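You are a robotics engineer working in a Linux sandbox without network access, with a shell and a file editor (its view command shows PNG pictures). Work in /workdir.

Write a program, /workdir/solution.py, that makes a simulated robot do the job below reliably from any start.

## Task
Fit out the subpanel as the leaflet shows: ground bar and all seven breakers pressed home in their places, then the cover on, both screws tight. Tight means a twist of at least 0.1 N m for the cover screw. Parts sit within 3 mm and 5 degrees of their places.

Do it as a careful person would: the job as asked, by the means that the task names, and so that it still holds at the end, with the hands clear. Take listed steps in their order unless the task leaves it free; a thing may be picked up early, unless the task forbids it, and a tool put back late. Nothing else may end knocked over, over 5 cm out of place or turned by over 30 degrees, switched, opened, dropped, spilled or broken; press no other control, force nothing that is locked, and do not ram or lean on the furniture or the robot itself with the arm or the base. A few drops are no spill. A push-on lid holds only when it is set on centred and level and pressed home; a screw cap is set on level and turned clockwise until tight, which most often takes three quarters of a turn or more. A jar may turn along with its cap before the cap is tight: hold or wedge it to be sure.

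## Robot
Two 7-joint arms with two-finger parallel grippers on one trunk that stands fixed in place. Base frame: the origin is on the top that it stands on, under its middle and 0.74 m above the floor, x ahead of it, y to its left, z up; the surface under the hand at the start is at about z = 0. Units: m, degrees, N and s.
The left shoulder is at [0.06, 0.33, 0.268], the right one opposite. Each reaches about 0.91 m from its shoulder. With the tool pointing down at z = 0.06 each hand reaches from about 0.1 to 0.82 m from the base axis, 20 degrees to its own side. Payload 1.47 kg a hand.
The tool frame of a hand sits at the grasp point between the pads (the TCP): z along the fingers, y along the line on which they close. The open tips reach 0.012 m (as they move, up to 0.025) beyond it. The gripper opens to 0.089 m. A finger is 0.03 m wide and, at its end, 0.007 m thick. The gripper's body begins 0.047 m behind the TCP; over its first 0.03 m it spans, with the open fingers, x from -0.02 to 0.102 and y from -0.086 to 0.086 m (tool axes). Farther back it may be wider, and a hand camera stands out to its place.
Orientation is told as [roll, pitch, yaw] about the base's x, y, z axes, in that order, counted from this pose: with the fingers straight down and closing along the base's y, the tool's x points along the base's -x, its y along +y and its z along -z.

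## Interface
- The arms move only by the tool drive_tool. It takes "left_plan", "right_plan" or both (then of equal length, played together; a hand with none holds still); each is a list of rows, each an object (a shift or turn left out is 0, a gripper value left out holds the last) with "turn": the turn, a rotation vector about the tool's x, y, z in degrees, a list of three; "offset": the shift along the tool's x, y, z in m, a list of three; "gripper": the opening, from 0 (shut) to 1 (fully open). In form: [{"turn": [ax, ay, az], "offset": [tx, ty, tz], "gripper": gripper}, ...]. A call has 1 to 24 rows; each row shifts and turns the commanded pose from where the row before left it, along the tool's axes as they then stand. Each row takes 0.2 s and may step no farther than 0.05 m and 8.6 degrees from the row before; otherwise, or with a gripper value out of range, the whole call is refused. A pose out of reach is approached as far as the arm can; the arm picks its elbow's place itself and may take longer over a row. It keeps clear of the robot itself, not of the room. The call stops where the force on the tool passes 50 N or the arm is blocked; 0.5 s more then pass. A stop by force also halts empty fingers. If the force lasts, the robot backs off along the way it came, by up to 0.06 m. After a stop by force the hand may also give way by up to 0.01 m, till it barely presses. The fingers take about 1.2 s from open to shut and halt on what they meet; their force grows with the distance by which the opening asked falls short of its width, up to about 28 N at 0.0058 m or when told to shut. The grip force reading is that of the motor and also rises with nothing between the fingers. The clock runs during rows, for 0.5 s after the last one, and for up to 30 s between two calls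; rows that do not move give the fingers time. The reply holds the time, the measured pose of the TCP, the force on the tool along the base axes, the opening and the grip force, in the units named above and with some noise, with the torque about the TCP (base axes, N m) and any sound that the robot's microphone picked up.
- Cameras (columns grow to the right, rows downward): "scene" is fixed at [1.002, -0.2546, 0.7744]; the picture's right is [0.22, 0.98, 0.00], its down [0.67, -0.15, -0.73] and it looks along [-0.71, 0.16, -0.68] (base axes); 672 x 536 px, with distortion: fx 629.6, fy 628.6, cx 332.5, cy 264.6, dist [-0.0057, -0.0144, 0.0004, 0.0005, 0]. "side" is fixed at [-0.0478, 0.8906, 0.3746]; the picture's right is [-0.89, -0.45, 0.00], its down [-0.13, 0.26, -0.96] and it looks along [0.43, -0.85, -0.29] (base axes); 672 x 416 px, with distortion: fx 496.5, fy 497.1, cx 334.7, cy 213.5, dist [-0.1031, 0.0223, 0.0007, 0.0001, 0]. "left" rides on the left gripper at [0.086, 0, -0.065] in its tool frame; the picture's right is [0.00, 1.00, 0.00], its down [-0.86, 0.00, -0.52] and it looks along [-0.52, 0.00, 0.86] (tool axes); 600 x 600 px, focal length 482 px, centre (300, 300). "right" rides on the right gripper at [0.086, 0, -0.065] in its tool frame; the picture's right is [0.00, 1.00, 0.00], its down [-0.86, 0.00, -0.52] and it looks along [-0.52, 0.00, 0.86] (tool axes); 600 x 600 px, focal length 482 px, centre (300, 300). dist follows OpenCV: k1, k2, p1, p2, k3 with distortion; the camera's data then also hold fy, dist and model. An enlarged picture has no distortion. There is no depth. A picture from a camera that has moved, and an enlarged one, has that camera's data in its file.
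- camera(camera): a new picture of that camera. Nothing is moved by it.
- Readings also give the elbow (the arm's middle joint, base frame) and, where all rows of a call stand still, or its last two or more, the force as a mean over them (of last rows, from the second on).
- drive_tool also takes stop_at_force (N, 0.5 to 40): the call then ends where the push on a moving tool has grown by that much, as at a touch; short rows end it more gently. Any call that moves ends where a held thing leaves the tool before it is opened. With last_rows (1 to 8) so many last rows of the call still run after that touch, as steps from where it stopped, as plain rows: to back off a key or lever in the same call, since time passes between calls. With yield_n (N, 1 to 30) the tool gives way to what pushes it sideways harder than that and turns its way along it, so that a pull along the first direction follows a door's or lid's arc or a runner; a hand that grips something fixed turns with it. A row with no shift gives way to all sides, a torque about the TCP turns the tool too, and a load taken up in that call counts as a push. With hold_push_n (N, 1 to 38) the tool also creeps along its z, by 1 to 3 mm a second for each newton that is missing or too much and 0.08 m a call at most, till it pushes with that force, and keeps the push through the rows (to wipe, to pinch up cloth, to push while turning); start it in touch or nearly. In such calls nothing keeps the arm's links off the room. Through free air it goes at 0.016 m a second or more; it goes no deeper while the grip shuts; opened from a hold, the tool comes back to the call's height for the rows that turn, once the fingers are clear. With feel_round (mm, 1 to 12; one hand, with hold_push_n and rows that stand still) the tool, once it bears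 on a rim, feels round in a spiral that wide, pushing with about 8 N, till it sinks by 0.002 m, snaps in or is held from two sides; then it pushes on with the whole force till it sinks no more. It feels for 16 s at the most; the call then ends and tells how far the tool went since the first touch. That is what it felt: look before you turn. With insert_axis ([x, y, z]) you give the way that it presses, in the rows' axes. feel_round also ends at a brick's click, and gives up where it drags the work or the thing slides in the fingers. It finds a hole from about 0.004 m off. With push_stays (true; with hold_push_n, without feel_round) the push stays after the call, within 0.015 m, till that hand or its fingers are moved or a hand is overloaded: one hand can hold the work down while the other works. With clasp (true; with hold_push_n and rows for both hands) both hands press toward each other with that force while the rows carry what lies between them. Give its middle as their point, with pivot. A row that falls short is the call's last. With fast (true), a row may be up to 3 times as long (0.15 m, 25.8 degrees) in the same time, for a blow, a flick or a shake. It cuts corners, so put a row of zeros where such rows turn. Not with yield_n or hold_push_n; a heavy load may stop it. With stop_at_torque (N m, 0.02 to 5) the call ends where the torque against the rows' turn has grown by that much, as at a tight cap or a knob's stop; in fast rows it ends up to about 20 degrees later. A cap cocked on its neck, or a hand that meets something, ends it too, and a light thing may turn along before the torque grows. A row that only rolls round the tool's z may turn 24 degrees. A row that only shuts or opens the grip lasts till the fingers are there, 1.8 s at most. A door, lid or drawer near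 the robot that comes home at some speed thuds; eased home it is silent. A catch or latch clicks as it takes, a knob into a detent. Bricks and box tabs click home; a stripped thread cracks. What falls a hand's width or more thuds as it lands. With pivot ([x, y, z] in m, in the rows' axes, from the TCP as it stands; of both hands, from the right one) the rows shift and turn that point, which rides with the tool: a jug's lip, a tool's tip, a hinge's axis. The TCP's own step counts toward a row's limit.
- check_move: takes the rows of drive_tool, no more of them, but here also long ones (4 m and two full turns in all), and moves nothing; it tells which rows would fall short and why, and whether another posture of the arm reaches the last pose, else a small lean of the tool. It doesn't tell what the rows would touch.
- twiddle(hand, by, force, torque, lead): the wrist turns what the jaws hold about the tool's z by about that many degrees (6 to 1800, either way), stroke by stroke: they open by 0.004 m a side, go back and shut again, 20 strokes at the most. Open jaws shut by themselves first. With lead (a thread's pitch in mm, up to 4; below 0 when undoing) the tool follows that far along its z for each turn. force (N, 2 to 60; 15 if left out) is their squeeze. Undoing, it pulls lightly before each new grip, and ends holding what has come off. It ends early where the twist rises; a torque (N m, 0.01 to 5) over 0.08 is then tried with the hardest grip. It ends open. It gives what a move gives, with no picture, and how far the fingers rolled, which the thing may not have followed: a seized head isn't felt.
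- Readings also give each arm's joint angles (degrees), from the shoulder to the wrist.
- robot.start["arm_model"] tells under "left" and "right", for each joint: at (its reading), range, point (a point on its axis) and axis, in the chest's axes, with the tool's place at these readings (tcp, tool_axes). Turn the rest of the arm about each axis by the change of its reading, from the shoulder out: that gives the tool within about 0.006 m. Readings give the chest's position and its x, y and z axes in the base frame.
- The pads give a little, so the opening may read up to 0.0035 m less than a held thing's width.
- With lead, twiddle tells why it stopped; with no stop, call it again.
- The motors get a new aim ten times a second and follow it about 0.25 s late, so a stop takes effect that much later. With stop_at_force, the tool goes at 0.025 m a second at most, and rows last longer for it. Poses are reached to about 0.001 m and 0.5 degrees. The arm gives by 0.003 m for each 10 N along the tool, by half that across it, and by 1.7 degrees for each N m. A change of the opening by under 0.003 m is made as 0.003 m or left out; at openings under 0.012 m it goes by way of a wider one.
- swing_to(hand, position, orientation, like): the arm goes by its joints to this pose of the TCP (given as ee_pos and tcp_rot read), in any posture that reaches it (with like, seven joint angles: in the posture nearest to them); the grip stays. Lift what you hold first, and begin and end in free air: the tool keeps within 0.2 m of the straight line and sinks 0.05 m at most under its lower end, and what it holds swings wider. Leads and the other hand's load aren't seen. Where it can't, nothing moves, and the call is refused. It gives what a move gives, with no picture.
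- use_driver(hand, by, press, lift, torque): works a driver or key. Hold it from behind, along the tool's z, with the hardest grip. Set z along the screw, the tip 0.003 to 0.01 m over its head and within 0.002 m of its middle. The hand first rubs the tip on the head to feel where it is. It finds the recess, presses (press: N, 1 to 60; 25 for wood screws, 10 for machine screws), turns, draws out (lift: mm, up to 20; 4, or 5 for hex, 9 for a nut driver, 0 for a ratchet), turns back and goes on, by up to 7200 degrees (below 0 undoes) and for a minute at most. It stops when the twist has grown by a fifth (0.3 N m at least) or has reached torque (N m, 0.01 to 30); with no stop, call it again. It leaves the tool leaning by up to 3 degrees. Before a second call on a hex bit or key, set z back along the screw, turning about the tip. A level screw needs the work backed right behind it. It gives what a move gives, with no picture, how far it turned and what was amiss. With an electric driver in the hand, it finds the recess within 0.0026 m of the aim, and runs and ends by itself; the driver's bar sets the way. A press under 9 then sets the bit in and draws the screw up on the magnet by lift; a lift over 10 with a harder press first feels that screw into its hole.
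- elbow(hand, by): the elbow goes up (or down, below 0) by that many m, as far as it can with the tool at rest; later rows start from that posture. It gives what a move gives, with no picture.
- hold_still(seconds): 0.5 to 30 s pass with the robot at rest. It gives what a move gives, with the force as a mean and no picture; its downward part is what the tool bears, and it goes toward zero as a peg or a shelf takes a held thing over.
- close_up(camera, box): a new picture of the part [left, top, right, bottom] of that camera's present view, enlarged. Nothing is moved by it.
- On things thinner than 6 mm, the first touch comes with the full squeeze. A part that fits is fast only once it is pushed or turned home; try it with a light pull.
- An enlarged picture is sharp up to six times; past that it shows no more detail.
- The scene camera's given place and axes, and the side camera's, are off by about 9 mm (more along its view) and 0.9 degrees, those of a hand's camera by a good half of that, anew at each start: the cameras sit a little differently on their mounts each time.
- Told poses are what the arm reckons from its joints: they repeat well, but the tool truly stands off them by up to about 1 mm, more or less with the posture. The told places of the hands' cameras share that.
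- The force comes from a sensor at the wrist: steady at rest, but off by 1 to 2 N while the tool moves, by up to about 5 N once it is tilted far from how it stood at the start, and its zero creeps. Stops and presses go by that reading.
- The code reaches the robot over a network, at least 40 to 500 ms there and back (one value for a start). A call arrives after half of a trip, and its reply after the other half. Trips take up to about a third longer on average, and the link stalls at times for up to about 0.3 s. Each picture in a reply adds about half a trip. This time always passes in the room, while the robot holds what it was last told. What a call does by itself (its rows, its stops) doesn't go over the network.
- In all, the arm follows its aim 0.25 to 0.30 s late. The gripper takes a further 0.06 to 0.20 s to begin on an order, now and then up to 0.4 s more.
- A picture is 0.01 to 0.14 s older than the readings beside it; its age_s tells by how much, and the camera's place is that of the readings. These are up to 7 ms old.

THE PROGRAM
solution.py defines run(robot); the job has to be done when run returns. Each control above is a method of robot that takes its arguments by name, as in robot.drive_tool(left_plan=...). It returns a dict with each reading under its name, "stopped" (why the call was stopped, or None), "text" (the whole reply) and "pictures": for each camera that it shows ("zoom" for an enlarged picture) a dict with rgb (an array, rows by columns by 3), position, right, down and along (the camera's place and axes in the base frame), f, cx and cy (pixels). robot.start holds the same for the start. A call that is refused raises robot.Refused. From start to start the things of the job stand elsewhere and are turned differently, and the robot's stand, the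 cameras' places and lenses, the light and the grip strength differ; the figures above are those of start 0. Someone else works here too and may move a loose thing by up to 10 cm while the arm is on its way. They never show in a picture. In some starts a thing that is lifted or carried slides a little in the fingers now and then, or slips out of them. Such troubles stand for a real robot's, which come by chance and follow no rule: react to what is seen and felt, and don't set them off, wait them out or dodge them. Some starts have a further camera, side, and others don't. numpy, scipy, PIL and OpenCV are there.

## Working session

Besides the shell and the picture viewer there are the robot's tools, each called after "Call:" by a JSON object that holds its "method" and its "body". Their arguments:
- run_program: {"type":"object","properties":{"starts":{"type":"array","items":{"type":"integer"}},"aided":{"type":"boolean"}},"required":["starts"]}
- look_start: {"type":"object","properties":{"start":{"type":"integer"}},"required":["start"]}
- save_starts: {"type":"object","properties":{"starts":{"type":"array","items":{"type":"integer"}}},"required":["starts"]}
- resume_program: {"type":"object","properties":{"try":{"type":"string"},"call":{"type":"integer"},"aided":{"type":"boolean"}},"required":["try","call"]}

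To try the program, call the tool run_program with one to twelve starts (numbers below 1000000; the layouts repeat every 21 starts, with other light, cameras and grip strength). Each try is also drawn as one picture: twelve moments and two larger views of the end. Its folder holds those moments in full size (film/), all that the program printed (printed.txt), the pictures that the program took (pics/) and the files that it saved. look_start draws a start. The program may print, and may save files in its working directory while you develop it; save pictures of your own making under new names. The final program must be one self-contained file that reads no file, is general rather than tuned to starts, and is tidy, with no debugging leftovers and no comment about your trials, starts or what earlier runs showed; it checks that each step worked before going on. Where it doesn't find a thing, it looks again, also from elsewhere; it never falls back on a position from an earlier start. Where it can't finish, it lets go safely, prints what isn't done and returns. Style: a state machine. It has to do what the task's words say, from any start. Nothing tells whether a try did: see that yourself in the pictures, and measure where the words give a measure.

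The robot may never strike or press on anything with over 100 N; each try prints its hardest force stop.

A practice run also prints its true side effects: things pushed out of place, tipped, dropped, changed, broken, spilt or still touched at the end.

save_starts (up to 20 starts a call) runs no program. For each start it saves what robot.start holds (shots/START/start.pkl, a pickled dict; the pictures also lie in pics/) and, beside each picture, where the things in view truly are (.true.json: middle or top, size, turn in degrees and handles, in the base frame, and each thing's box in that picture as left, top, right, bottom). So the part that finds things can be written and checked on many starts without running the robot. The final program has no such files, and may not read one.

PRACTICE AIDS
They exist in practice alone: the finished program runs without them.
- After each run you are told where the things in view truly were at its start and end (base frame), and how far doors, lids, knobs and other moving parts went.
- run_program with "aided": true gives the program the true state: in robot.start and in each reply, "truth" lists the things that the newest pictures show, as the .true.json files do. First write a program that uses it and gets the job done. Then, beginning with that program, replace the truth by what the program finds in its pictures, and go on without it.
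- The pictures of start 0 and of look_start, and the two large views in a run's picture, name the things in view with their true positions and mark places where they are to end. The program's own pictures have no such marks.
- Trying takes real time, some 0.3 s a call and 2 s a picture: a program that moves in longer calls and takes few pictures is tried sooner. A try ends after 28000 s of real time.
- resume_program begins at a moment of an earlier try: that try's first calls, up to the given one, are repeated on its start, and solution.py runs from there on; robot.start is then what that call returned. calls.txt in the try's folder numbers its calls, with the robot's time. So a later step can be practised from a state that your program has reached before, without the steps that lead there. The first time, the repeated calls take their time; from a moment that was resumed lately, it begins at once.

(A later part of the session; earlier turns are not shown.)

```bash
cd /workdir/dev/src; cat 40_shot.py 41_thing.py 45_world.py 43_hunt.py
```

```text
# ------------------------------------------------------------------------------------------------
# Pictures, and the fitting of known shapes to their edges
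# ------------------------------------------------------------------------------------------------

def blurred(image, sigma):
    return cv2.GaussianBlur(image, (0, 0), sigma)


class Shot:
    """One picture of a hand camera, with the pose of the hand that took it."""

    def __init__(self, picture, hand, tcp, opening, arms=()):
        told = Rotation.from_matrix(np.array([picture["right"], picture["down"], picture["along"]]).T)
        self.hand = hand
        self.tool = pose(told.as_matrix() @ CAMERA_MOUNT[:3, :3].T, tcp)
        self.rgb = np.asarray(picture["rgb"])
        self.focal = float(picture["f"])
        self.centre = np.array([picture["cx"], picture["cy"]], float)
        self.size = np.array(self.rgb.shape[1::-1])
        margin = np.array([[-1.5 * MM], [1.5 * MM]])
        self.robot = Solids([(self.tool, finger_boxes(opening)[:6] + margin), *arms])

    def soft(self):
        return blurred(np.sqrt(self.rgb.astype(np.float32) + 4), 0.8)

    def level(self):
        return np.log(blurred(self.rgb.astype(np.float32), 1.0) + 10)

    @property
    def bright(self):
        return self.level[..., 1].copy()

    def cool(self):
        """Blue over red: high on grey things and low on wood, in light and in shade alike."""
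        return self.level[..., 2] - self.level[..., 0]

    def inky(self):
        """High on dark plastic. Shade makes wood darker but also warmer, which cancels here."""
        return 2 * self.cool - self.bright

    @property
    def camera(self):
        return self.tool @ self.hand.mount

    def project(self, points):
        camera = self.camera
        local = (np.asarray(points) - camera[:3, 3]) @ camera[:3, :3]
        return local[..., :2] / np.maximum(local[..., 2:], 1e-3) * self.focal + self.centre

    def rays(self, pixels):
        flat = (np.asarray(pixels, float) - self.centre) / self.focal
        return np.concatenate([flat, np.ones_like(flat[..., :1])], -1) @ self.camera[:3, :3].T

    def on_level(self, pixels, height):
        """Where the rays through these pixels meet the level plane at this height."""
        eye, rays = self.camera[:3, 3], self.rays(pixels)
        return eye + rays * ((height - eye[2]) / np.minimum(rays[..., 2:], -0.02))

    def at(self, image, points):
        """The values of one of this picture's images at points in space."""
        return sample(image, self.project(points)[None])[0]

    def inside(self, pixels, border=0.0):
        return ((pixels > border) & (pixels < self.size - border)).all(-1)

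    def sees(self, points, blockers=None, border=4.0):
        eye = self.camera[:3, 3]
        seen = self.inside(self.project(points), border) & ~self.robot.hide(points, eye)
        return seen if blockers is None else seen & ~blockers.hide(points, eye)


def sample(image, pixels):
    """Bilinear samples of an image at an array of pixel positions (rows by columns by 2)."""
    grid = (pixels - 0.5).astype(np.float32)
    return cv2.remap(image, grid[..., 0], grid[..., 1], cv2.INTER_LINEAR, borderMode=cv2.BORDER_REPLICATE)


class Edges:
    """The picture edges found near the visible marks of a shape at pose T.

    For each mark: `point` in the base frame, `miss` in pixels, and `slope`, by which the miss
    shrinks when the point moves.
    """

    def __init__(self, shot, shape, T, radius, blockers):
        marks = shape.marks_from(apply(inverse(T), shot.camera[:3, 3]))
        points = apply(T, marks[:, :3])
        seen = shot.sees(points, blockers, radius + 2)
        points, marks = points[seen], marks[seen]
        self.visible = len(points)
        self.point, self.slope, self.miss = np.zeros((0, 3)), np.zeros((0, 3)), np.zeros(0)
        if not self.visible:
            return
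        pixel = shot.project(points)
        moves = np.stack([(shot.project(points + 1e-5 * axis) - pixel) / 1e-5 for axis in np.eye(3)], -1)
        along = np.einsum("nij,nj->ni", moves, marks[:, 3:6] @ T[:3, :3].T)
        along /= np.maximum(np.linalg.norm(along, axis=1, keepdims=True), 1e-9)
        across = along[:, ::-1] * (-1, 1)
        slope = np.einsum("ni,nij->nj", across, moves)
        sign = np.sign(np.einsum("ni,ni->n", slope, marks[:, 6:9] @ T[:3, :3].T))

        steps = np.arange(-radius - 1.0, radius + 1.01, 0.5)
        line = pixel[:, None] + steps[None, :, None] * across[:, None]
        profile = sum(sample(shot.soft, line + side * along[:, None]) for side in (-2, -1, 0, 1, 2)) / 5
        change = profile[:, 2:] - profile[:, :-2]
        strength = np.linalg.norm(change, axis=2) * (sign[:, None] * change.sum(2) >= 0)
        left, middle, right = strength[:, :-2], strength[:, 1:-1], strength[:, 2:]
        steps = steps[2:-2]
        peaks = np.where((middle >= left) & (middle > right) & (middle > 0.22), np.sqrt(middle), 0)
        best = (peaks * np.exp(-0.4 * (steps / radius) ** 2)).argmax(1)
        rows = np.arange(len(best))
        found = peaks[rows, best] > 0
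        a, b, c = left[rows, best], middle[rows, best], right[rows, best]
        miss = steps[best] + 0.25 * (a - c) / np.minimum(a - 2 * b + c, -1e-6)
        self.point, self.slope, self.miss = points[found], slope[found], miss[found]

    def rows(self, frame):
        """How each miss shrinks under a small step (shift, turn) of the shape in this frame."""
        slope = self.slope @ frame[:3, :3]
        return np.hstack([slope, np.cross(apply(inverse(frame), self.point), slope)])


def robust_step(rows, miss, so_far, sigma, scale):
    """The step that best explains the misses, given a prior of `sigma` on the whole step."""
    step, weight = np.zeros(len(sigma)), np.ones(len(miss))
    for width in (3.0, 2.0, 1.4, 1.0, 1.0):
        weight = 1 / (1 + ((miss - rows @ step) / (width * scale)) ** 2) ** 2
        weight /= max(scale, 1.0) ** 2
        normal = rows.T @ (rows * weight[:, None]) + np.diag(1 / sigma ** 2)
        step = np.linalg.solve(normal, rows.T @ (weight * miss) - so_far / sigma ** 2)
    return step


def spread(x, y, z, roll, pitch, yaw):
    """A prior on a step, from mm and degrees."""
    return np.r_[np.array([x, y, z]) * MM, np.radians([roll, pitch, yaw])]


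LYING = spread(20, 20, 0.05, 0.02, 0.02, 20)


NEAR, WIDE = (6, 4, 2.5, 2), (13, 9, 6, 4, 2.5, 2)


def fit(shape, T, shots, sigma=LYING, frame=None, radii=WIDE[1:], others=()):
    """Refine a pose by the edges. Gives the pose and the share of visible marks that lie on an edge.

    The edges are sought within each of `radii` in turn: in pixels, or in quarter mm where that is more.
    """
    frame = shift(*apply(T, shape.middle)) if frame is None else frame
    unit = max([1.0] + [shot.focal * 0.25 * MM / distance(shot.camera, frame) for shot in shots])
    so_far, share = np.zeros(6), 0.0
    for radius in radii:
        blockers = Solids([(T, shape.boxes), *others])
        edges = [Edges(shot, shape, T, radius * unit, blockers) for shot in shots]
        miss = np.concatenate([e.miss for e in edges]) / unit
        if len(miss) < 8:
            return T, 0.0
        rows = np.vstack([e.rows(frame) for e in edges]) / unit
        step = robust_step(rows, miss, so_far, sigma, max(radius / 3, 0.7))
        so_far += step
        T = frame @ nudge(step) @ inverse(frame) @ T
        share = np.sum(np.abs(miss - rows @ step) < 1.2) / sum(e.visible for e in edges)
    return T, float(share)


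def best_fit(shape, poses, shots, others):
    """The fit, from one of these resting poses, that edges and colours bear out best."""
    radii = (16, 13, *WIDE) if shape.radius > 0.1 else WIDE[1:]
    fits = [fit(shape, T, shots, radii=radii, others=others) for T in poses]
    return max(fits, key=lambda found: found[1] + 0.3 * sum(shape.evidence(shot, found[0], others) for shot in shots))


def panel_as_seen(T, shot, others):
    """The panel's pose and share in the picture of a camera whose place may still be a little off."""
    starts = [shift(x * MM, y * MM) @ T for x in (0, -5, 5, -10, 10) for y in (0, -5, 5, -10, 10)]
    fits = [fit(SHAPES["panel"], start, [shot], spread(8, 8, 8, 1, 1, 2), radii=(8, 5, 3, 2), others=others) for start in starts]
    return max(fits, key=lambda found: found[1])


def calibrate(hand, panel, shots, others=()):
    """Find how the hand's camera truly sits, and where the panel stands, from several views of it."""
    shape = SHAPES["panel"]
    sigma = np.r_[spread(20, 20, 0.3, 0.05, 0.05, 10), spread(6, 6, 6, 1, 1, 1),
                  np.tile(spread(0.1, 0.1, 0.1, 0.01, 0.01, 0.01), len(shots))]
    so_far, share = np.zeros(len(sigma)), 0.0
    # Each view is first fitted freely, so that its edges are matched whatever the mount's error.
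    seen = [inverse(shot.camera) @ panel_as_seen(panel, shot, others)[0] for shot in shots]
    for _ in range(3):
        blocks, misses, visible = [], [], 0
        for k, shot in enumerate(shots):
            T = shot.camera @ seen[k]
            edges = Edges(shot, shape, T, 2, Solids([(T, shape.boxes), *others]))
            own = 12 + 6 * k
            expected = shot.camera @ inverse(nudge(so_far[own:own + 6])) @ inverse(shot.camera) @ panel
            moved = apply(expected @ inverse(T), edges.point) - edges.point
            block = np.zeros((len(edges.miss), len(sigma)))
            block[:, :6] = edges.rows(panel)
            block[:, 6:12] = block[:, own:own + 6] = -edges.rows(shot.camera)
            blocks.append(block)
            misses.append(edges.miss - np.einsum("ni,ni->n", edges.slope, moved))
            visible += edges.visible
        rows, miss = np.vstack(blocks), np.concatenate(misses)
        step = robust_step(rows, miss, so_far, sigma, max(np.median(np.abs(miss)), 0.7))
        so_far += step
        panel, hand.mount = panel @ nudge(step[:6]), hand.mount @ nudge(step[6:12])
        share = np.sum(np.abs(miss - rows @ step) < 1.2) / max(visible, 1)
    return panel, float(share)


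BREAKERS = ("red", "yellow", "blue", "green")
NAMES = {"bar": "ground bar", **{colour: f"{colour} breaker" for colour in BREAKERS}}


class Thing:
    """Something on the bench or in a hand, at pose T."""

    def __init__(self, kind, T):
        self.kind, self.shape, self.T = kind, SHAPES[kind], T
        self.trust = 0.0        # how much the pictures so far speak for its way round

    @property
    def name(self):
        return NAMES.get(self.kind, self.kind)

    @property
    def middle(self):
        return apply(self.T, self.shape.middle)

    @property
    def solid(self):
        return self.T, self.shape.boxes

    def settle(self, shots, others):
        """Weigh what these pictures say of its way round."""
        if self.shape.twin is None:
            return
        twin, evidence = self.T @ self.shape.twin, self.shape.evidence
        trust = self.trust + sum(evidence(shot, self.T, others) - evidence(shot, twin, others) for shot in shots)
        self.T, self.trust = twin if trust < 0 else self.T, min(abs(trust), 1.0)




# ------------------------------------------------------------------------------------------------
# What is known of the bench
# ------------------------------------------------------------------------------------------------

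def column(radius, low, high):
    """Three boxes that enclose an upright cylinder (mm)."""
    return np.array([box_mm(-a * radius, a * radius, -b * radius, b * radius, low, high)
                     for a, b in ((1, 0.5), (0.5, 1), (0.87, 0.87))])


def slab(height):
    return np.eye(4), [box_mm(-400, 1100, -1400, 1400, -100, height / MM)]


TRUNK = [(np.eye(4), np.vstack([column(50, 0, 75), [box_mm(-110, 85, -30, 30, 70, 125)]])),
         (shift(z=0.1) @ turn("y", -12), column(26, 0, 900))]
ARM_BASE = np.vstack([column(64, 0, 15), column(52, 0, 150), column(44, 150, 340), [box_mm(-105, 0, -35, 35, 0, 75)]])
SHOULDER = column(105, 160, 380)


class World:
    def __init__(self, shoulders):
        self.robot = TRUNK + [(shift(*shoulder[:2]), ARM_BASE) for shoulder in shoulders]
        self.panel = self.leaflet = None
        self.loose = []

    def things(self):
        return [thing for thing in (self.panel, self.leaflet) if thing] + self.loose

    def all_of(self, kind):
        return [thing for thing in self.loose if thing.kind == kind]

    def work_area(self):
        y = self.panel.T[1, 3]
        return np.array([(-0.04, y - 0.5), (0.71, y + 0.55)])

    def blockers(self, without=None):
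        """What may stand between a camera and the bench."""
        return self.robot + [thing.solid for thing in self.things() if thing is not without]

    def hunt(self, kind, shots, place, reach, without=None, more=()):
        """A search of these pictures for a thing that lies within reach of the place."""
        things = [thing.solid for thing in self.things() if thing is not without]
        return Hunt(kind, shots, place[:2] + [[-reach], [reach]], self.robot, things + list(more))

    def keep_out(self):
        """Space that belongs to the neighbouring work, or that has not been looked at yet."""
        if self.leaflet is None:
            return [box_mm(0, 1100, -1400, 1400, 0, 150), box_mm(470, 1100, -1400, 1400, 0, 270)]
        y = self.panel.T[1, 3] / MM
        return [box_mm(730, 1100, -1400, y + 280, 0, 250), box_mm(130, 730, -1400, y - 530, 0, 150),
                box_mm(500, 730, -1400, y - 480, 0, 270)]

    def obstacles(self, without=None):
        return [(np.eye(4), self.keep_out())] + self.blockers(without)

# ------------------------------------------------------------------------------------------------
# Finding a thing that may lie in any way, from several sides
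# ------------------------------------------------------------------------------------------------

def box_skin(box, spacing, tone, weight=1.0):
    """Rows of [point, normal times area, tone] spread over the faces of a box."""
    size = box[1] - box[0]
    counts = np.ceil(size / (spacing * MM)).astype(int)
    rows = []
    for axis, side in itertools.product(range(3), (0, 1)):
        shares = [[side] if k == axis else (np.arange(count) + 0.5) / count for k, count in enumerate(counts)]
        points = box[0] + np.array(list(itertools.product(*shares))) * size
        facing = np.eye(3)[axis] * (2 * side - 1) * weight * size.prod() / size[axis] / len(points)
        rows.append(np.c_[points, np.tile(np.r_[facing, tone], (len(points), 1))])
    return np.vstack(rows)


def rod_skin(radius, low, high, rings):
    """The same for an upright cylinder (mm)."""
    rows = []
    for angle, ring in itertools.product(np.arange(8) * np.pi / 4, np.arange(rings) + 0.5):
        outward = np.array((np.cos(angle + ring), np.sin(angle + ring), 0))
        area = np.pi * radius / 4 * (high - low) / rings
        rows.append(np.r_[radius * outward + (0, 0, low + ring / rings * (high - low)), area * MM * outward, 0])
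        rows += [np.r_[0.8 * radius * outward + (0, 0, z), 0, 0, way * np.pi * radius ** 2 / 8 * MM, 0]
                 for z, way in ((low, -1), (high, 1)) if ring < 1]
    return np.array(rows) * MM


def skin_of(kind):
    """Points on a thing's surface. Tone 0 is that of its most telling colour."""
    boxes = SHAPES[kind].boxes
    if kind in BREAKERS:
        return np.vstack([box_skin(boxes[0], 15, 1, 0.35), box_skin(boxes[1], 8, 0), box_skin(boxes[2], 10, 1)])
    if kind == "screw":
        return np.vstack([rod_skin(2.7, 0, 20, 8), rod_skin(5.4, 20, 23.8, 2)])
    if kind == "bar":
        return box_skin(boxes[0], 6, 0)
    return np.vstack([box_skin(box, 30, 0) for box in boxes[:-1]] + [box_skin(boxes[-1], 10, 1, 3)])


def tones_of(kind, shot, per_mm):
    """For each pixel and tone, from -1 to 1: does the picture show it?"""
    if kind in BREAKERS:
        return breaker_evidence(shot, kind)[..., ::-1]
    dark = ramp(shot.inky - np.percentile(shot.inky[::4, ::4], 25) - 1.2, 0.35)
    grey = np.minimum(ramp(shot.cool - np.percentile(shot.cool[::4, ::4], 15) - 0.2, 0.12), -dark)

    def standing_out(measure, within):
        return measure - np.maximum(blurred(measure, within * per_mm), -0.5) - 0.5

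    if kind == "bar":
        grey = standing_out(grey, 14)
    elif kind == "screw":       # on the grey cover, only its glints give it away
        glints = blurred(np.abs(blurred(shot.bright, 0.3 * per_mm) - blurred(shot.bright, 1.2 * per_mm)), per_mm)
        on_grey = blurred(grey, 8 * per_mm) > 0.2
        grey = np.where(on_grey, standing_out(ramp(glints - 0.025, 0.015), 5), standing_out(grey, 5))
    return np.dstack([grey, dark])


def directions(count):
    """Unit vectors spread evenly over the sphere."""
    z, angle = np.linspace(-1, 1, count + 2)[1:-1], np.arange(count) * np.pi * (3 - 5 ** 0.5)
    return np.c_[np.sqrt(1 - z ** 2) * np.cos(angle), np.sqrt(1 - z ** 2) * np.sin(angle), z]


SIGHTS = directions(400)


@functools.cache
def probes_of(kind):
    """A thing's skin, and for each of the SIGHTS the share of each of its points and the edge marks in view."""
    shape, skin = SHAPES[kind], skin_of(kind)
    own, areas, marks = Solids([(np.eye(4), shape.boxes)]), [], []
    for sight in SIGHTS:
        areas.append(np.maximum(skin[:, 3:6] @ sight, 0) * ~own.hide(skin[:, :3], sight))
        shown = shape.marks_from(shape.middle + 0.3 * sight)
        shown = shown[~own.hide(shown[:, :3], sight), :6]
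        marks.append(shown[np.linspace(0, len(shown) - 1, 90).astype(int)])
    areas = np.array(areas) / np.sum(areas, axis=1).mean()
    return np.float32(skin[areas.any(0)]), np.float32(areas[:, areas.any(0)]), np.float32(marks)


class Witness:
    """A picture, made ready to rate many poses of one kind of thing at once."""

    def __init__(self, kind, shot, place, known):
        self.kind, self.shot, self.camera = kind, shot, shot.camera
        self.per_mm = shot.focal * MM / np.linalg.norm(place - self.camera[:3, 3])
        rays = shot.rays(np.dstack(np.meshgrid(*((np.arange(150) + 0.5) * size / 150 for size in shot.size))))
        depth = np.minimum(known.first_hit(self.camera[:3, 3], rays), shot.robot.first_hit(self.camera[:3, 3], rays))
        self.depth = cv2.resize(np.float32(np.minimum(depth, 9)), tuple(shot.size.tolist()), interpolation=cv2.INTER_NEAREST)
        self.tones = np.ascontiguousarray(tones_of(kind, shot, self.per_mm), np.float32)
        level = blurred(shot.level, max(0.3 * self.per_mm, 0.5))
        across, down = np.gradient(level, axis=1), np.gradient(level, axis=0)
        strength = (across ** 2 + down ** 2).sum(-1, keepdims=True) + 3 * (0.025 / max(self.per_mm / 2, 1)) ** 2
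        self.edges = np.dstack([(across ** 2 - down ** 2).sum(-1), 2 * (across * down).sum(-1)]) / strength
        self.focus(1.0)

    def focus(self, blur):
        """Blur the picture's measures by this many mm."""
        self.soft_tones = blurred(self.tones, 0.5 * blur * self.per_mm)
        edges = blurred(self.edges, 0.5 * blur * self.per_mm) * np.sqrt(max(blur, 1))
        self.soft_edges = np.dstack([edges, np.ones_like(edges[..., 0])]).astype(np.float32)

    def lookup(self, image, local):
        """The image at points given in the camera's frame; zero where something known hides them."""
        pixels = local[..., :2] / np.maximum(local[..., 2:], 0.01) * self.shot.focal + self.shot.centre
        seen = self.shot.inside(pixels) & (sample(self.depth, pixels) > local[..., 2] - 4 * MM)
        return sample(image, pixels) * seen[..., None]

    def rate(self, poses):
        """For each pose: how well the colours bear it out, how well the edges do, and how much of it is in view."""
        skin, areas, marks = probes_of(self.kind)
        T = np.float32(inverse(self.camera) @ poses)
        turned, moved = T[:, :3, :3].transpose(0, 2, 1), T[:, None, :3, 3]
        sight = ((-(turned @ T[:, :3, 3:])[..., 0] - SHAPES[self.kind].middle) @ SIGHTS.T).argmax(1)
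        tones = self.lookup(self.soft_tones, skin[:, :3] @ turned + moved)
        colours = np.where(skin[:, 6] == 0, tones[..., 0], tones[..., 1]) * areas[sight]
        points, along = marks[sight, :, :3] @ turned + moved, marks[sight, :, 3:] @ turned
        u, v = np.moveaxis(along[..., :2] * points[..., 2:] - points[..., :2] * along[..., 2:], -1, 0)
        edges = self.lookup(self.soft_edges, points)
        aligned = (edges[..., 0] * (v * v - u * u) - edges[..., 1] * 2 * u * v) / (u * u + v * v + 1e-4)
        return np.c_[colours.sum(1), aligned.mean(1), edges[..., 2].mean(1)]


LEAST_RATING = {"screw": (0.0, 0.36), "bar": (-0.3, 0.55), "cover": (0.0, 0.5)}        # of colours and of edges
FLAT = np.array((1, 1, 0, 0, 0, 1))     # the steps that leave a thing lying as it does


class Hunt:
    """A random search of an area for the pose of a thing that several pictures bear out best."""

    def __init__(self, kind, shots, area, robot, things):
        self.kind, self.shape, self.dice = kind, SHAPES[kind], np.random.default_rng(0)
        self.skin, self.area, self.shots, self.others = probes_of(kind)[0], area, shots, robot + things
        self.witnesses = [Witness(kind, shot, np.r_[area.mean(0), 0.03], Solids(self.others)) for shot in shots]
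        self.ground = TopView(area + [[-self.shape.radius], [self.shape.radius]], 1.0, 1.5 * MM)
        above = self.ground.points(*np.meshgrid(*map(np.arange, self.ground.size)))
        self.heights = np.float32(np.maximum(1 - Solids(things).first_hit(above, np.broadcast_to((0, 0, -1), above.shape)), 0))

    def level_under(self, points):
        """The height of the bench, or of what is known to stand on it."""
        return sample(self.heights, (points[..., :2] - self.ground.origin[:2]) / self.ground.cell + 0.5)

    def rate(self, poses):
        points = self.skin[:, :3] @ poses[:, :3, :3].transpose(0, 2, 1) + poses[:, None, :3, 3]
        sunk = np.clip((self.level_under(points) - points[..., 2]) / (4 * MM) - 0.5, 0, 1).mean(1)
        return np.mean([witness.rate(poses)[:, :2].sum(1) for witness in self.witnesses], axis=0) - 3 * sunk

    def telling_points(self, poses):
        """For each pose, the way from its origin to some point of the telling colour."""
        return np.einsum("nij,nj->ni", poses[:, :3, :3], self.dice.choice(self.skin[self.skin[:, 6] == 0, :3], len(poses)))

    def anyhow(self, count=20000):
        """Poses, turned at random, that have a point of the telling colour where most pictures show that."""
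        places = self.dice.uniform(np.r_[self.area[0], 0], np.r_[self.area[1], 0.05], (400, 1000, 3))
        places[..., 2] *= min(self.shape.radius / 0.03, 2.0)
        places[..., 2] += self.level_under(places)
        votes = np.mean([witness.lookup(witness.tones, apply(inverse(witness.camera), places))[..., 0]
                         for witness in self.witnesses], axis=0)
        chance = np.exp(7 * votes.ravel().astype(float))
        angles = self.dice.uniform((0, np.cos(np.radians(self.shape.steepest)), 0), (2 * np.pi, 1, 2 * np.pi), (count, 3))
        angles[:, 1] = np.arccos(angles[:, 1])
        poses = np.tile(np.eye(4), (count, 1, 1))
        poses[:, :3, :3] = Rotation.from_euler("ZYZ", angles).as_matrix()
        poses[:, :3, 3] = self.dice.choice(places.reshape(-1, 3), count, p=chance / chance.sum()) - self.telling_points(poses)
        return poses

    def climb(self, poses, free=1):
        """Let the poses take random steps uphill, ever fewer of them on ever sharper pictures. Gives the best."""
        size = min(self.shape.radius / 0.05, 1.5)
        for count, blur, rounds in ((600, 8, 12), (250, 4, 25), (80, 2, 50), (25, 1, 80)):
            for witness in self.witnesses:
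                witness.focus(blur * size)
            scores = np.concatenate([self.rate(poses[k:k + 2000]) for k in range(0, len(poses), 2000)])
            best = np.argsort(-scores)[:count]
            poses, scores, count = poses[best], scores[best], len(best)
            for _ in range(rounds):
                steps = self.dice.normal(size=(count, 6)) * self.dice.uniform(0.1, 1, (count, 1)) ** 2 * free * blur * size * MM
                pivots, tried = self.telling_points(poses), poses.copy()
                spins = Rotation.from_rotvec(3 * steps[:, 3:] / self.shape.radius).as_matrix()
                tried[:, :3, :3] = spins @ poses[:, :3, :3]
                tried[:, :3, 3] += 1.5 * steps[:, :3] + pivots - np.einsum("nij,nj->ni", spins, pivots)
                rated = self.rate(tried)
                better = rated > scores
                poses[better], scores[better] = tried[better], rated[better]
        return self.shape.plain(poses[scores.argmax()])

    def polish(self, T, free=1):
        """The best pose near this one, or None if the pictures don't bear that out."""
        T = self.climb(np.repeat(self.shape.lookalikes(T) if free is not FLAT else [T], 20, axis=0), free)
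        if self.kind != "screw":
            sigma = spread(4, 4, 4, 5, 5, 5) * np.maximum(free, 0.01)
            T = fit(self.shape, T, self.shots, sigma, radii=WIDE if self.kind == "cover" else NEAR, others=self.others)[0]
        for witness in self.witnesses:
            witness.focus(min(self.shape.radius / 0.05, 1.0))
        *ratings, views = sum(witness.rate(T[None])[0] for witness in self.witnesses)
        borne_out = (np.divide(ratings, max(views, 0.1)) > LEAST_RATING.get(self.kind, (0.4, 0.5))).all()
        return T if borne_out and views > 0.4 * min(len(self.shots), 3) else None

    def find(self):
        """The thing, or None. If it nearly rests on something level, it is taken to do so."""
        T = self.polish(self.climb(self.anyhow()))
        if T is None:
            return None
        thing = Thing(self.kind, T)
        rest = raised(self.shape.settled(T), float(self.level_under(apply(T, self.skin[None, :, :3])).max()))
        if np.abs(apply(rest, self.skin[:, :3]) - apply(T, self.skin[:, :3])).max() < 1.9 * MM:
            thing.T = rest
        thing.settle(self.shots, self.others)
        return thing
```

```bash
cd /workdir/dev/src; cat 48_grasps.py 50_hand.py 55_mover.py
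```

```text
# ------------------------------------------------------------------------------------------------
# The ways to hold each part
# ------------------------------------------------------------------------------------------------

class Grasp(NamedTuple):
    G: np.ndarray           # the tool's pose in the thing's frame
    width: float
    cost: float = 0.0
    play: float = 0.014     # by how much the fingers open beyond the width
    slack: float = 0.004    # by how much a good hold may differ from the width

    @property
    def opening(self):
        return min(self.width + self.play, OPEN)


def pinches(closing, width, centre, approaches, depths, cost=0.0, aside=0.0):
    """Grasps across an axis, in mm and degrees, with the camera on either side.

    The `approaches` are turns about that axis, counted from straight down (from y, if it is z).
    The tips end `depths` past the centre and `aside` from it. A shallower hold costs more.
    """
    y, first = np.eye(3)["xyz".index(closing)], np.array((0, 1, 0) if closing == "z" else (0, 0, -1))
    grasps = []
    for angle, depth in itertools.product(approaches, depths):
        z = turn(closing, angle)[:3, :3] @ first
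        x = np.cross(y, z)
        G = pose(np.array([x, y, z]).T, (np.array(centre) + depth * z + aside * x) * MM - tip_reach(width * MM) * z)
        grasps += [Grasp(G @ turn("z", way), width * MM, cost + 0.3 * depths.index(depth)) for way in (0, 180)]
    return grasps


def breaker_grasps(shape):
    """Final: by the ends of the cap, tips on the shoulders and clear of the slot before."""
    thickness = np.ptp(shape.bounds[:, 1]) / MM
    final = pinches("x", 40, (0, -3.5, 45.2), [0], [0])
    sideways = [angle + lean for angle in (90, 270) for lean in (0, -15, 15, -30, 30, -45, 45)]
    upright = [angle + lean for angle in (0, 180) for lean in (0, -15, 15, -30, 30)]
    others = (pinches("x", 74, (0, 0, 23), [0, 180] + sideways, [2, -3, -thickness / 4 - 2])
              + pinches("y", thickness, (0, 0, 23), range(0, 360, 30), [0, -10])
              + pinches("z", 59.8, (14, 0, 29.9), [0, 180], [2, -3], 1.0)
              + [grasp for x in (-37, 37) for grasp in pinches("z", 45, (x, 0, 22.5), upright, [2, -3], 2.0)])
    return final, others


def low_pinches(lying, place, yaws, width, cost, slack=0.004):
    """Grasps for a tight spot: the lowest corners of the leaning fingers take a lying thing at `place` (mm)."""
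    grasps = []
    for yaw, (lean, aside), way in itertools.product(yaws, ((0, 5), (15, 6), (30, 2.5), (44, 0)), (0, 180)):
        T = (shift(place[0] * MM, place[1] * MM, 1.2 * MM) @ turn("z", yaw) @ shift(x=aside * MM) @ turn("y", lean)
             @ shift(x=-15 * MM, z=tip_reach(width * MM)) @ turn("z", way) @ DOWN)
        grasps.append(Grasp(inverse(lying) @ T, width * MM, cost, slack=slack))
    return grasps


def bar_grasps(shape):
    """Final: by its top alone, since the fingers are too thick to follow it down beside the panel's wall."""
    final = pinches("x", 12, (0, 0, 8.5), [0], [0])
    others = pinches("x", 12, (0, 0, 8), [90, 270], [-33], 1.0) + pinches("z", 16, (0, 0, 8), [0, 180], [-33], 1.0)
    for y in (0, -20, 20, -38, 38):
        others += pinches("x", 12, (0, y, 8), [0, 180], [6], abs(y) / 70)
        others += pinches("z", 16, (0, y, 8), [90, 270], [4.3], abs(y) / 70)
    for (up, width), end in itertools.product((("+z", 12), ("-z", 12), ("+x", 16), ("-x", 16)), (-1, 1)):
        others += low_pinches(shape.resting(up), (0, 47 * end), [90 * end], width, 3.0)
    return final, others


def screw_grasps(shape):
    """It is picked by the head with the shank standing out, taken by the shank, then by the head from behind.

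    All three close the same way, since a head that is taken askew stays askew.
    """
    final = pinches("y", 10.5, (0, 0, 15), [0], [0])
    others = pinches("y", 5.2, (0, 0, 10), [180], [0])
    for lean in (0, 10, 20):
        others += pinches("y", 10.5, (0, 0, 22), [-81.3 - lean], [4.5, 3.6, 2.7], lean / 20, -10.5)
    lying = shape.resting("+z")
    for place, yaws, width, cost in (((10, 0), (0, 180), 10.5, 1.0), ((-3, 0), (0, 180), 5.2, 1.5),
                                     ((0, 0), (90, 270), 24, 1.5), ((4, 0), (-25, 25, 155, 205), 18, 3.0)):
        others += low_pinches(lying, place, yaws, width, cost, max(width - 3, 3) * MM)
    return final, others


DRAWN_BACK = np.array([shift(z=-z) for z in (0, 0.012, 0.025, 0.045)])


class Holds:
    """A part's grasps: the `final` ones in which it can be fitted, and the `others`."""

    def __init__(self, shape, final, others=(), give=0.005):
        own = Solids([(np.eye(4), shape.boxes)])
        self.final, self.give = final, give
        self.others = [grasp for grasp in others
                       if own.gap_to_boxes(grasp.G @ DRAWN_BACK, hand_boxes(grasp.width + 2 * MM)).min() > 0]

    def is_final(self, grasp):
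        """Whether this is a final grasp, even if the part has slid out of it by up to `give`."""
        tips = shift(z=tip_reach(grasp.width))
        offsets = [inverse(final.G @ tips) @ grasp.G @ tips for final in self.final]
        return any(np.hypot(*T[:2, 3]) < 7 * MM and -self.give < T[2, 3] < 4 * MM and angle_between(T, np.eye(4)) < 12
                   for T in offsets)


def beside(held, grasps, gap=3 * MM):
    """Those grasps that the other hand can take while one holds, and that let that one draw back."""
    staying = Solids([(held.G, hand_boxes(held.width))])
    leaving = Solids([(held.G @ back, hand_boxes(held.opening)) for back in DRAWN_BACK])
    free = []
    for (width, opening), alike in itertools.groupby(grasps, lambda grasp: (grasp.width, grasp.opening)):
        alike = list(alike)
        poses = np.array([grasp.G for grasp in alike])
        coming = staying.gap_to_boxes((poses[:, None] @ DRAWN_BACK).reshape(-1, 4, 4), hand_boxes(opening), 2 * gap)
        gaps = np.hstack([coming.reshape(len(alike), -1), leaving.gap_to_boxes(poses, hand_boxes(width), 2 * gap)])
        free += itertools.compress(alike, gaps.min(1) > gap)
    return free


HOLDS = {colour: Holds(SHAPES[colour], *breaker_grasps(SHAPES[colour]), give=0.009) for colour in BREAKERS}
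HOLDS["bar"] = Holds(SHAPES["bar"], *bar_grasps(SHAPES["bar"]))
HOLDS["screw"] = Holds(SHAPES["screw"], *screw_grasps(SHAPES["screw"]))
HOLDS["cover"] = Holds(SHAPES["cover"], [grasp for lean in (0, -15, 15, -30, 30) for grasp in pinches(
    "x", 13.5, (45, 0, 7.5 + 13 * np.sin(np.radians(abs(lean)))), [lean], [0], abs(lean) / 15)], give=0.009)
# ------------------------------------------------------------------------------------------------
# The robot's controls
# ------------------------------------------------------------------------------------------------

class Setback(Exception):
    """A step did not work as planned; the state machine looks again and tries anew."""


class Refusal(Setback):
    """The robot has refused a call, and nothing has moved."""


class Link:
    """Calls the robot and keeps its latest readings."""

    def __init__(self, robot):
        self.robot = robot
        self.readings = dict(robot.start)
        self.snaps = 0      # how often something was heard to snap home

    def call(self, control, **arguments):
        try:
            reply = getattr(self.robot, control)(**arguments)
        except self.robot.Refused as refusal:
            raise Refusal(f"{control} was refused: {refusal}") from None
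        if "time_s" in reply:
            self.readings = reply
        self.snaps += any(line.startswith("heard") and ("snap" in line or "click" in line) for line in reply["text"].splitlines())
        return reply


class Hand:
    """One arm with its gripper and camera."""

    def __init__(self, link, name):
        self.link, self.name = link, name
        self.arm = Arm(name, link.robot.start)
        self.mount = CAMERA_MOUNT.copy()

    def reading(self, key):
        return np.array(self.link.readings[f"{self.name}_{key}"], float)

    @property
    def tool(self):
        return shift(*self.reading("ee_pos")) @ turn("xyz", self.reading("tcp_rot")) @ DOWN

    @property
    def q(self):
        return np.radians(self.reading("joint angles"))

    @property
    def opening(self):
        return float(self.reading("opening"))

    def drive(self, rows, **options):
        return self.link.call("drive_tool", **{f"{self.name}_plan": rows}, **options)

    def line(self, target, step=0.03, **options):
        """Move the tool straight to the target. Gives the reason if the move was stopped."""
        here, rows = self.tool, []
        count = int(max(distance(here, target) / step, angle_between(here, target) / 7.5)) + 1
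        for a, b in itertools.pairwise(between(here, target, k / count) for k in range(count + 1)):
            move = inverse(a) @ b
            spin = Rotation.from_matrix(move[:3, :3]).as_rotvec(degrees=True)
            rows.append({"offset": move[:3, 3].tolist(), "turn": spin.tolist()})
        for first in range(0, len(rows), 24):
            stopped = self.drive(rows[first:first + 24], **options)["stopped"]
            if stopped:
                return stopped
        return None

    def swing(self, q):
        """Go to a posture by the joints."""
        T = self.arm.layout(q[None])[0][0]
        angles = Rotation.from_matrix((T @ DOWN)[:3, :3]).as_euler("xyz", degrees=True)
        stopped = self.link.call("swing_to", hand=self.name, position=T[:3, 3].tolist(),
                                 orientation=angles.tolist(), like=np.degrees(q).tolist())["stopped"]
        if stopped:
            raise Setback(f"the {self.name} arm was stopped on its way: {stopped}")

    def grip(self, opening):
        return self.drive([{"gripper": float(np.clip(opening / OPEN, 0, 1))}])

    def rest(self, seconds=0.5):
        return self.link.call("hold_still", seconds=seconds)

    def in_view(self):
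        """Parts of the robot, other than the fingers, that may show in a picture."""
        return []

    def look(self, at=None, span=None):
        """A picture; with `at` and `span` (m), enlarged round that place."""
        if at is not None:
            local = apply(inverse(self.tool @ self.mount), at)
            focal = self.link.robot.start["pictures"][self.name]["f"]
            half = float(np.clip(focal * span / 2 / local[2], 50, 300))
            middle = np.clip(300 + focal * local[:2] / local[2], half, 600 - half)
            box = np.round(np.r_[middle - half, middle + half]).astype(int).tolist()
            picture = self.link.call("close_up", camera=self.name, box=box)["pictures"]["zoom"]
        else:
            picture = self.link.call("camera", camera=self.name)["pictures"][self.name]
        return Shot(picture, self, self.reading("ee_pos"), self.opening, self.in_view())


# ------------------------------------------------------------------------------------------------
# Free postures, and ways between them
# ------------------------------------------------------------------------------------------------

MARGIN = 0.03       # the gap kept from everything on the way


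class Mover(Hand):
    """A hand that plans its own way past what stands on the bench and past its partner."""

    def __init__(self, link, name):
        super().__init__(link, name)
        self.world = self.partner = None
        self.load = self.grasp = None
        self.dice = np.random.default_rng(0)

    def links(self, q):
        centres, radius = self.arm.layout(q[None])[1][0], self.arm.ball_radius
        return np.eye(4), np.stack([centres - 0.9 * radius[:, None], centres + 0.9 * radius[:, None]], 1)

    def body(self, q=None):
        tool = self.tool if q is None else self.arm.layout(q[None])[0][0]
        held = [(tool @ inverse(self.grasp.G), self.load.shape.boxes)] if self.load else []
        return [self.links(self.q if q is None else q), (tool, hand_boxes(self.opening)), *held]

    def in_view(self):
        return [self.links(self.q), *self.partner.body()[:2]]

    def room(self, *more, floor=0.04, without=None):
        """What this arm keeps clear of. Small things may lie anywhere on the bench, hence the floor."""
        shoulder = shift(*self.partner.arm.shoulder[:2]), SHOULDER
        return Solids([*self.world.obstacles(without), shoulder, slab(floor), *more])

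    def arm_gap(self, q, room):
        """For each posture, how near the arm's links come to the room or to its own hand."""
        T, balls = self.arm.layout(q)
        radius = self.arm.ball_radius
        upper = np.einsum("nki,nij->nkj", balls[:, :6] - T[:, None, :3, 3], T[:, :3, :3])
        own = Solids([(np.eye(4), hand_boxes(OPEN)[:-1])]).gap_to_points(upper) - radius[:6] + 0.02
        return np.hstack([room.gap_to_points(balls[:, 3:]) - radius[3:], own]).min(1)

    def hand_gap(self, T, room, opening=None):
        """For each pose of the tool, how near the hand and its load come to the room."""
        gaps = [room.gap_to_boxes(T, hand_boxes(self.opening if opening is None else opening))]
        if self.load:
            gaps.append(room.gap_to_boxes(T @ inverse(self.grasp.G), self.load.shape.boxes))
        return np.hstack(gaps).min(1)

    def clearance(self, q, room):
        return np.minimum(self.arm_gap(q, room), self.hand_gap(self.arm.layout(q)[0], room))

    def postures(self, targets, room, then=None):
        """For each target the easiest posture with the arm clear, and its cost (infinite if there is none).

        With `then`, the arm also has to get from there to these poses.
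        """
        swivels = (0, 0.7, -0.7, 1.4, -1.4)
        q = np.vstack([self.arm.seeds(np.asarray(targets), swivel) for swivel in swivels])
        cost, first = np.zeros(len(q)), None
        for goals in (targets,) if then is None else (targets, then):
            q, reached = self.arm.solve(np.tile(goals, (len(swivels), 1, 1)), q)
            gaps = self.arm_gap(q, room)
            strain = self.arm.strain(q) + 30 * np.maximum(MARGIN - gaps, 0)
            cost = np.maximum(cost, np.where(reached & (gaps > 0.008), strain, np.inf))
            first = q if first is None else first
        cost = (cost + 0.08 * np.linalg.norm(first - self.q, axis=1)).reshape(len(swivels), -1)
        best = cost.argmin(0), np.arange(len(targets))
        return first.reshape(len(swivels), -1, 7)[best], cost[best]

    def route(self, goal, room, shunned):
        """Postures to swing through: the shortest chain of free legs that does not set out for a `shunned` one."""
        ends = np.array([self.q, goal])
        tools = self.arm.layout(ends)[0]
        end_gaps = self.clearance(ends, room)

        def free(a, b):
            q = np.linspace(a, b, int(np.abs(a - b).max() / 0.05) + 3)
            away = np.linalg.norm(self.arm.layout(q)[0][:, None, :3, 3] - tools[:, :3, 3], axis=2)
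            needed = np.minimum(end_gaps - 0.3 * np.abs(end_gaps) - 0.002 + 0.2 * away, MARGIN).min(1)
            return (self.clearance(q, room) >= needed).all()

        if not shunned and free(*ends):
            return [goal]
        drawn_back = [move for T in tools for back in (0.06, 0.15) for move in (T @ shift(z=-back), raised(T, back))]
        stops = self.arm.solve(np.array(drawn_back), np.repeat(ends, 4, axis=0))[0]
        blends = ends[0] + self.dice.random((80, 1)) * (ends[1] - ends[0]) + self.dice.normal(0, 0.35, (80, 7))
        stops = np.vstack([stops, np.clip(blends - (0, 0.4, 0, 0, 0, 0, 0), *(self.arm.limits.T * 0.95))])
        usable = self.arm.strain(stops) < max(self.arm.strain(ends).max() + 1, 5)
        nodes = np.vstack([ends, stops[usable & (self.clearance(stops, room) > min(end_gaps.min(), MARGIN))]])
        length = np.linalg.norm(nodes[:, None] - nodes, axis=2) + 0.5
        for stop in shunned:
            length[0, np.abs(nodes - stop).max(1) < 0.5 * np.abs(ends[0] - stop).max()] = 0
        checked = set()
        while len(checked) < 250:
            before = dijkstra(length, indices=0, return_predecessors=True)[1]
            if before[1] < 0:
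                break
            chain = [1]
            while chain[0] != 0:
                chain.insert(0, before[chain[0]])
            for leg in zip(chain, chain[1:]):
                if leg not in checked:
                    checked.add(leg)
                    if not free(*nodes[list(leg)]):
                        length[leg] = 0
                        break
            else:
                return list(nodes[chain[1:]])
        return None

    def pieces(self, start, end):
        """The stops that cut a leg into pieces that swing_to takes as straight enough."""
        path = np.linspace(start, end, 13)
        points = self.arm.layout(path)[0][:, :3, 3]
        bow = np.linalg.norm(points - np.linspace(points[0], points[-1], 13), axis=1).max()
        if bow > 0.15 or min(points[0, 2], points[-1, 2]) - points[:, 2].min() > 0.035:
            return self.pieces(start, path[6]) + self.pieces(path[6], end)
        return [end]

    def follow(self, leg):
        """Swing along one leg. False if the arm has taken up another posture on the way."""
        for stop in self.pieces(self.q, leg):
            self.swing(stop)
            if np.abs(self.q - stop).max() > 0.7:
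                return False
        return True

    def travel(self, goal, meeting=False):
        """Go to a posture. Unless the hands are to meet, the partner makes way if it has to."""
        target, shunned = self.arm.layout(goal[None])[0][0], []
        crowded = self.clearance(goal[None], Solids(self.partner.body()))[0] < MARGIN
        for _ in range(5):
            if crowded and not meeting:
                self.partner.park()
            chain = self.route(goal, self.room(*self.partner.body()), shunned)
            crowded = not chain
            for leg in chain or ():
                try:
                    if not self.follow(leg):
                        break
                except Refusal:
                    crowded, shunned = True, shunned + [leg]
                    break
            if distance(self.tool, target) < 5 * MM and angle_between(self.tool, target) < 3:
                return
        raise Refusal(f"the {self.name} arm finds no free way")

    def park(self):
        side = np.sign(self.arm.shoulder[1])
        place = shift(0.3, side * 0.55, 0.36) @ turn("z", 180 + side * 40) @ DOWN
        if distance(self.tool, place) > 0.02:
            self.travel(self.postures([place], Solids())[0][0], meeting=True)

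    def viewpoint(self, target, away, slants=(0, 15, -15, 31, 45), yaws=range(0, 360, 30), wanted=None):
        """The cost of the best posture from which the camera looks at the target, and that posture.

        A slant is the camera's angle from the vertical; the first one listed is preferred. The
        more of the `wanted` points are in view, the better.
        """
        choices = list(itertools.product(yaws, slants))
        cameras = np.array([shift(*target) @ turn("z", yaw) @ turn("y", CAMERA_LEAN - slant) @ DOWN
                            @ pose(CAMERA_MOUNT[:3, :3]) @ shift(z=-away) for yaw, slant in choices])
        tools, room = cameras @ inverse(CAMERA_MOUNT), self.room()
        q, cost = self.postures(tools, room)
        cost[self.hand_gap(tools, room, OPEN) < MARGIN / 2] = np.inf
        wanted = target + 0.03 * (CORNERS[::2] - (0.5, 0.5, 0)) if wanted is None else wanted
        for k in np.flatnonzero(np.isfinite(cost)):
            local = apply(inverse(cameras[k]), wanted)
            blockers = Solids(self.world.blockers() + [self.links(q[k]), (tools[k], finger_boxes(OPEN)[:4])])
            seen = (np.abs(local[:, :2]).max(1) < 0.58 * local[:, 2]) & ~blockers.hide(wanted, cameras[k, :3, 3])
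            cost[k] += 6 * (1 - seen.mean()) + ((choices[k][1] - slants[0]) / 22) ** 2
        return cost.min(), q[cost.argmin()]
```

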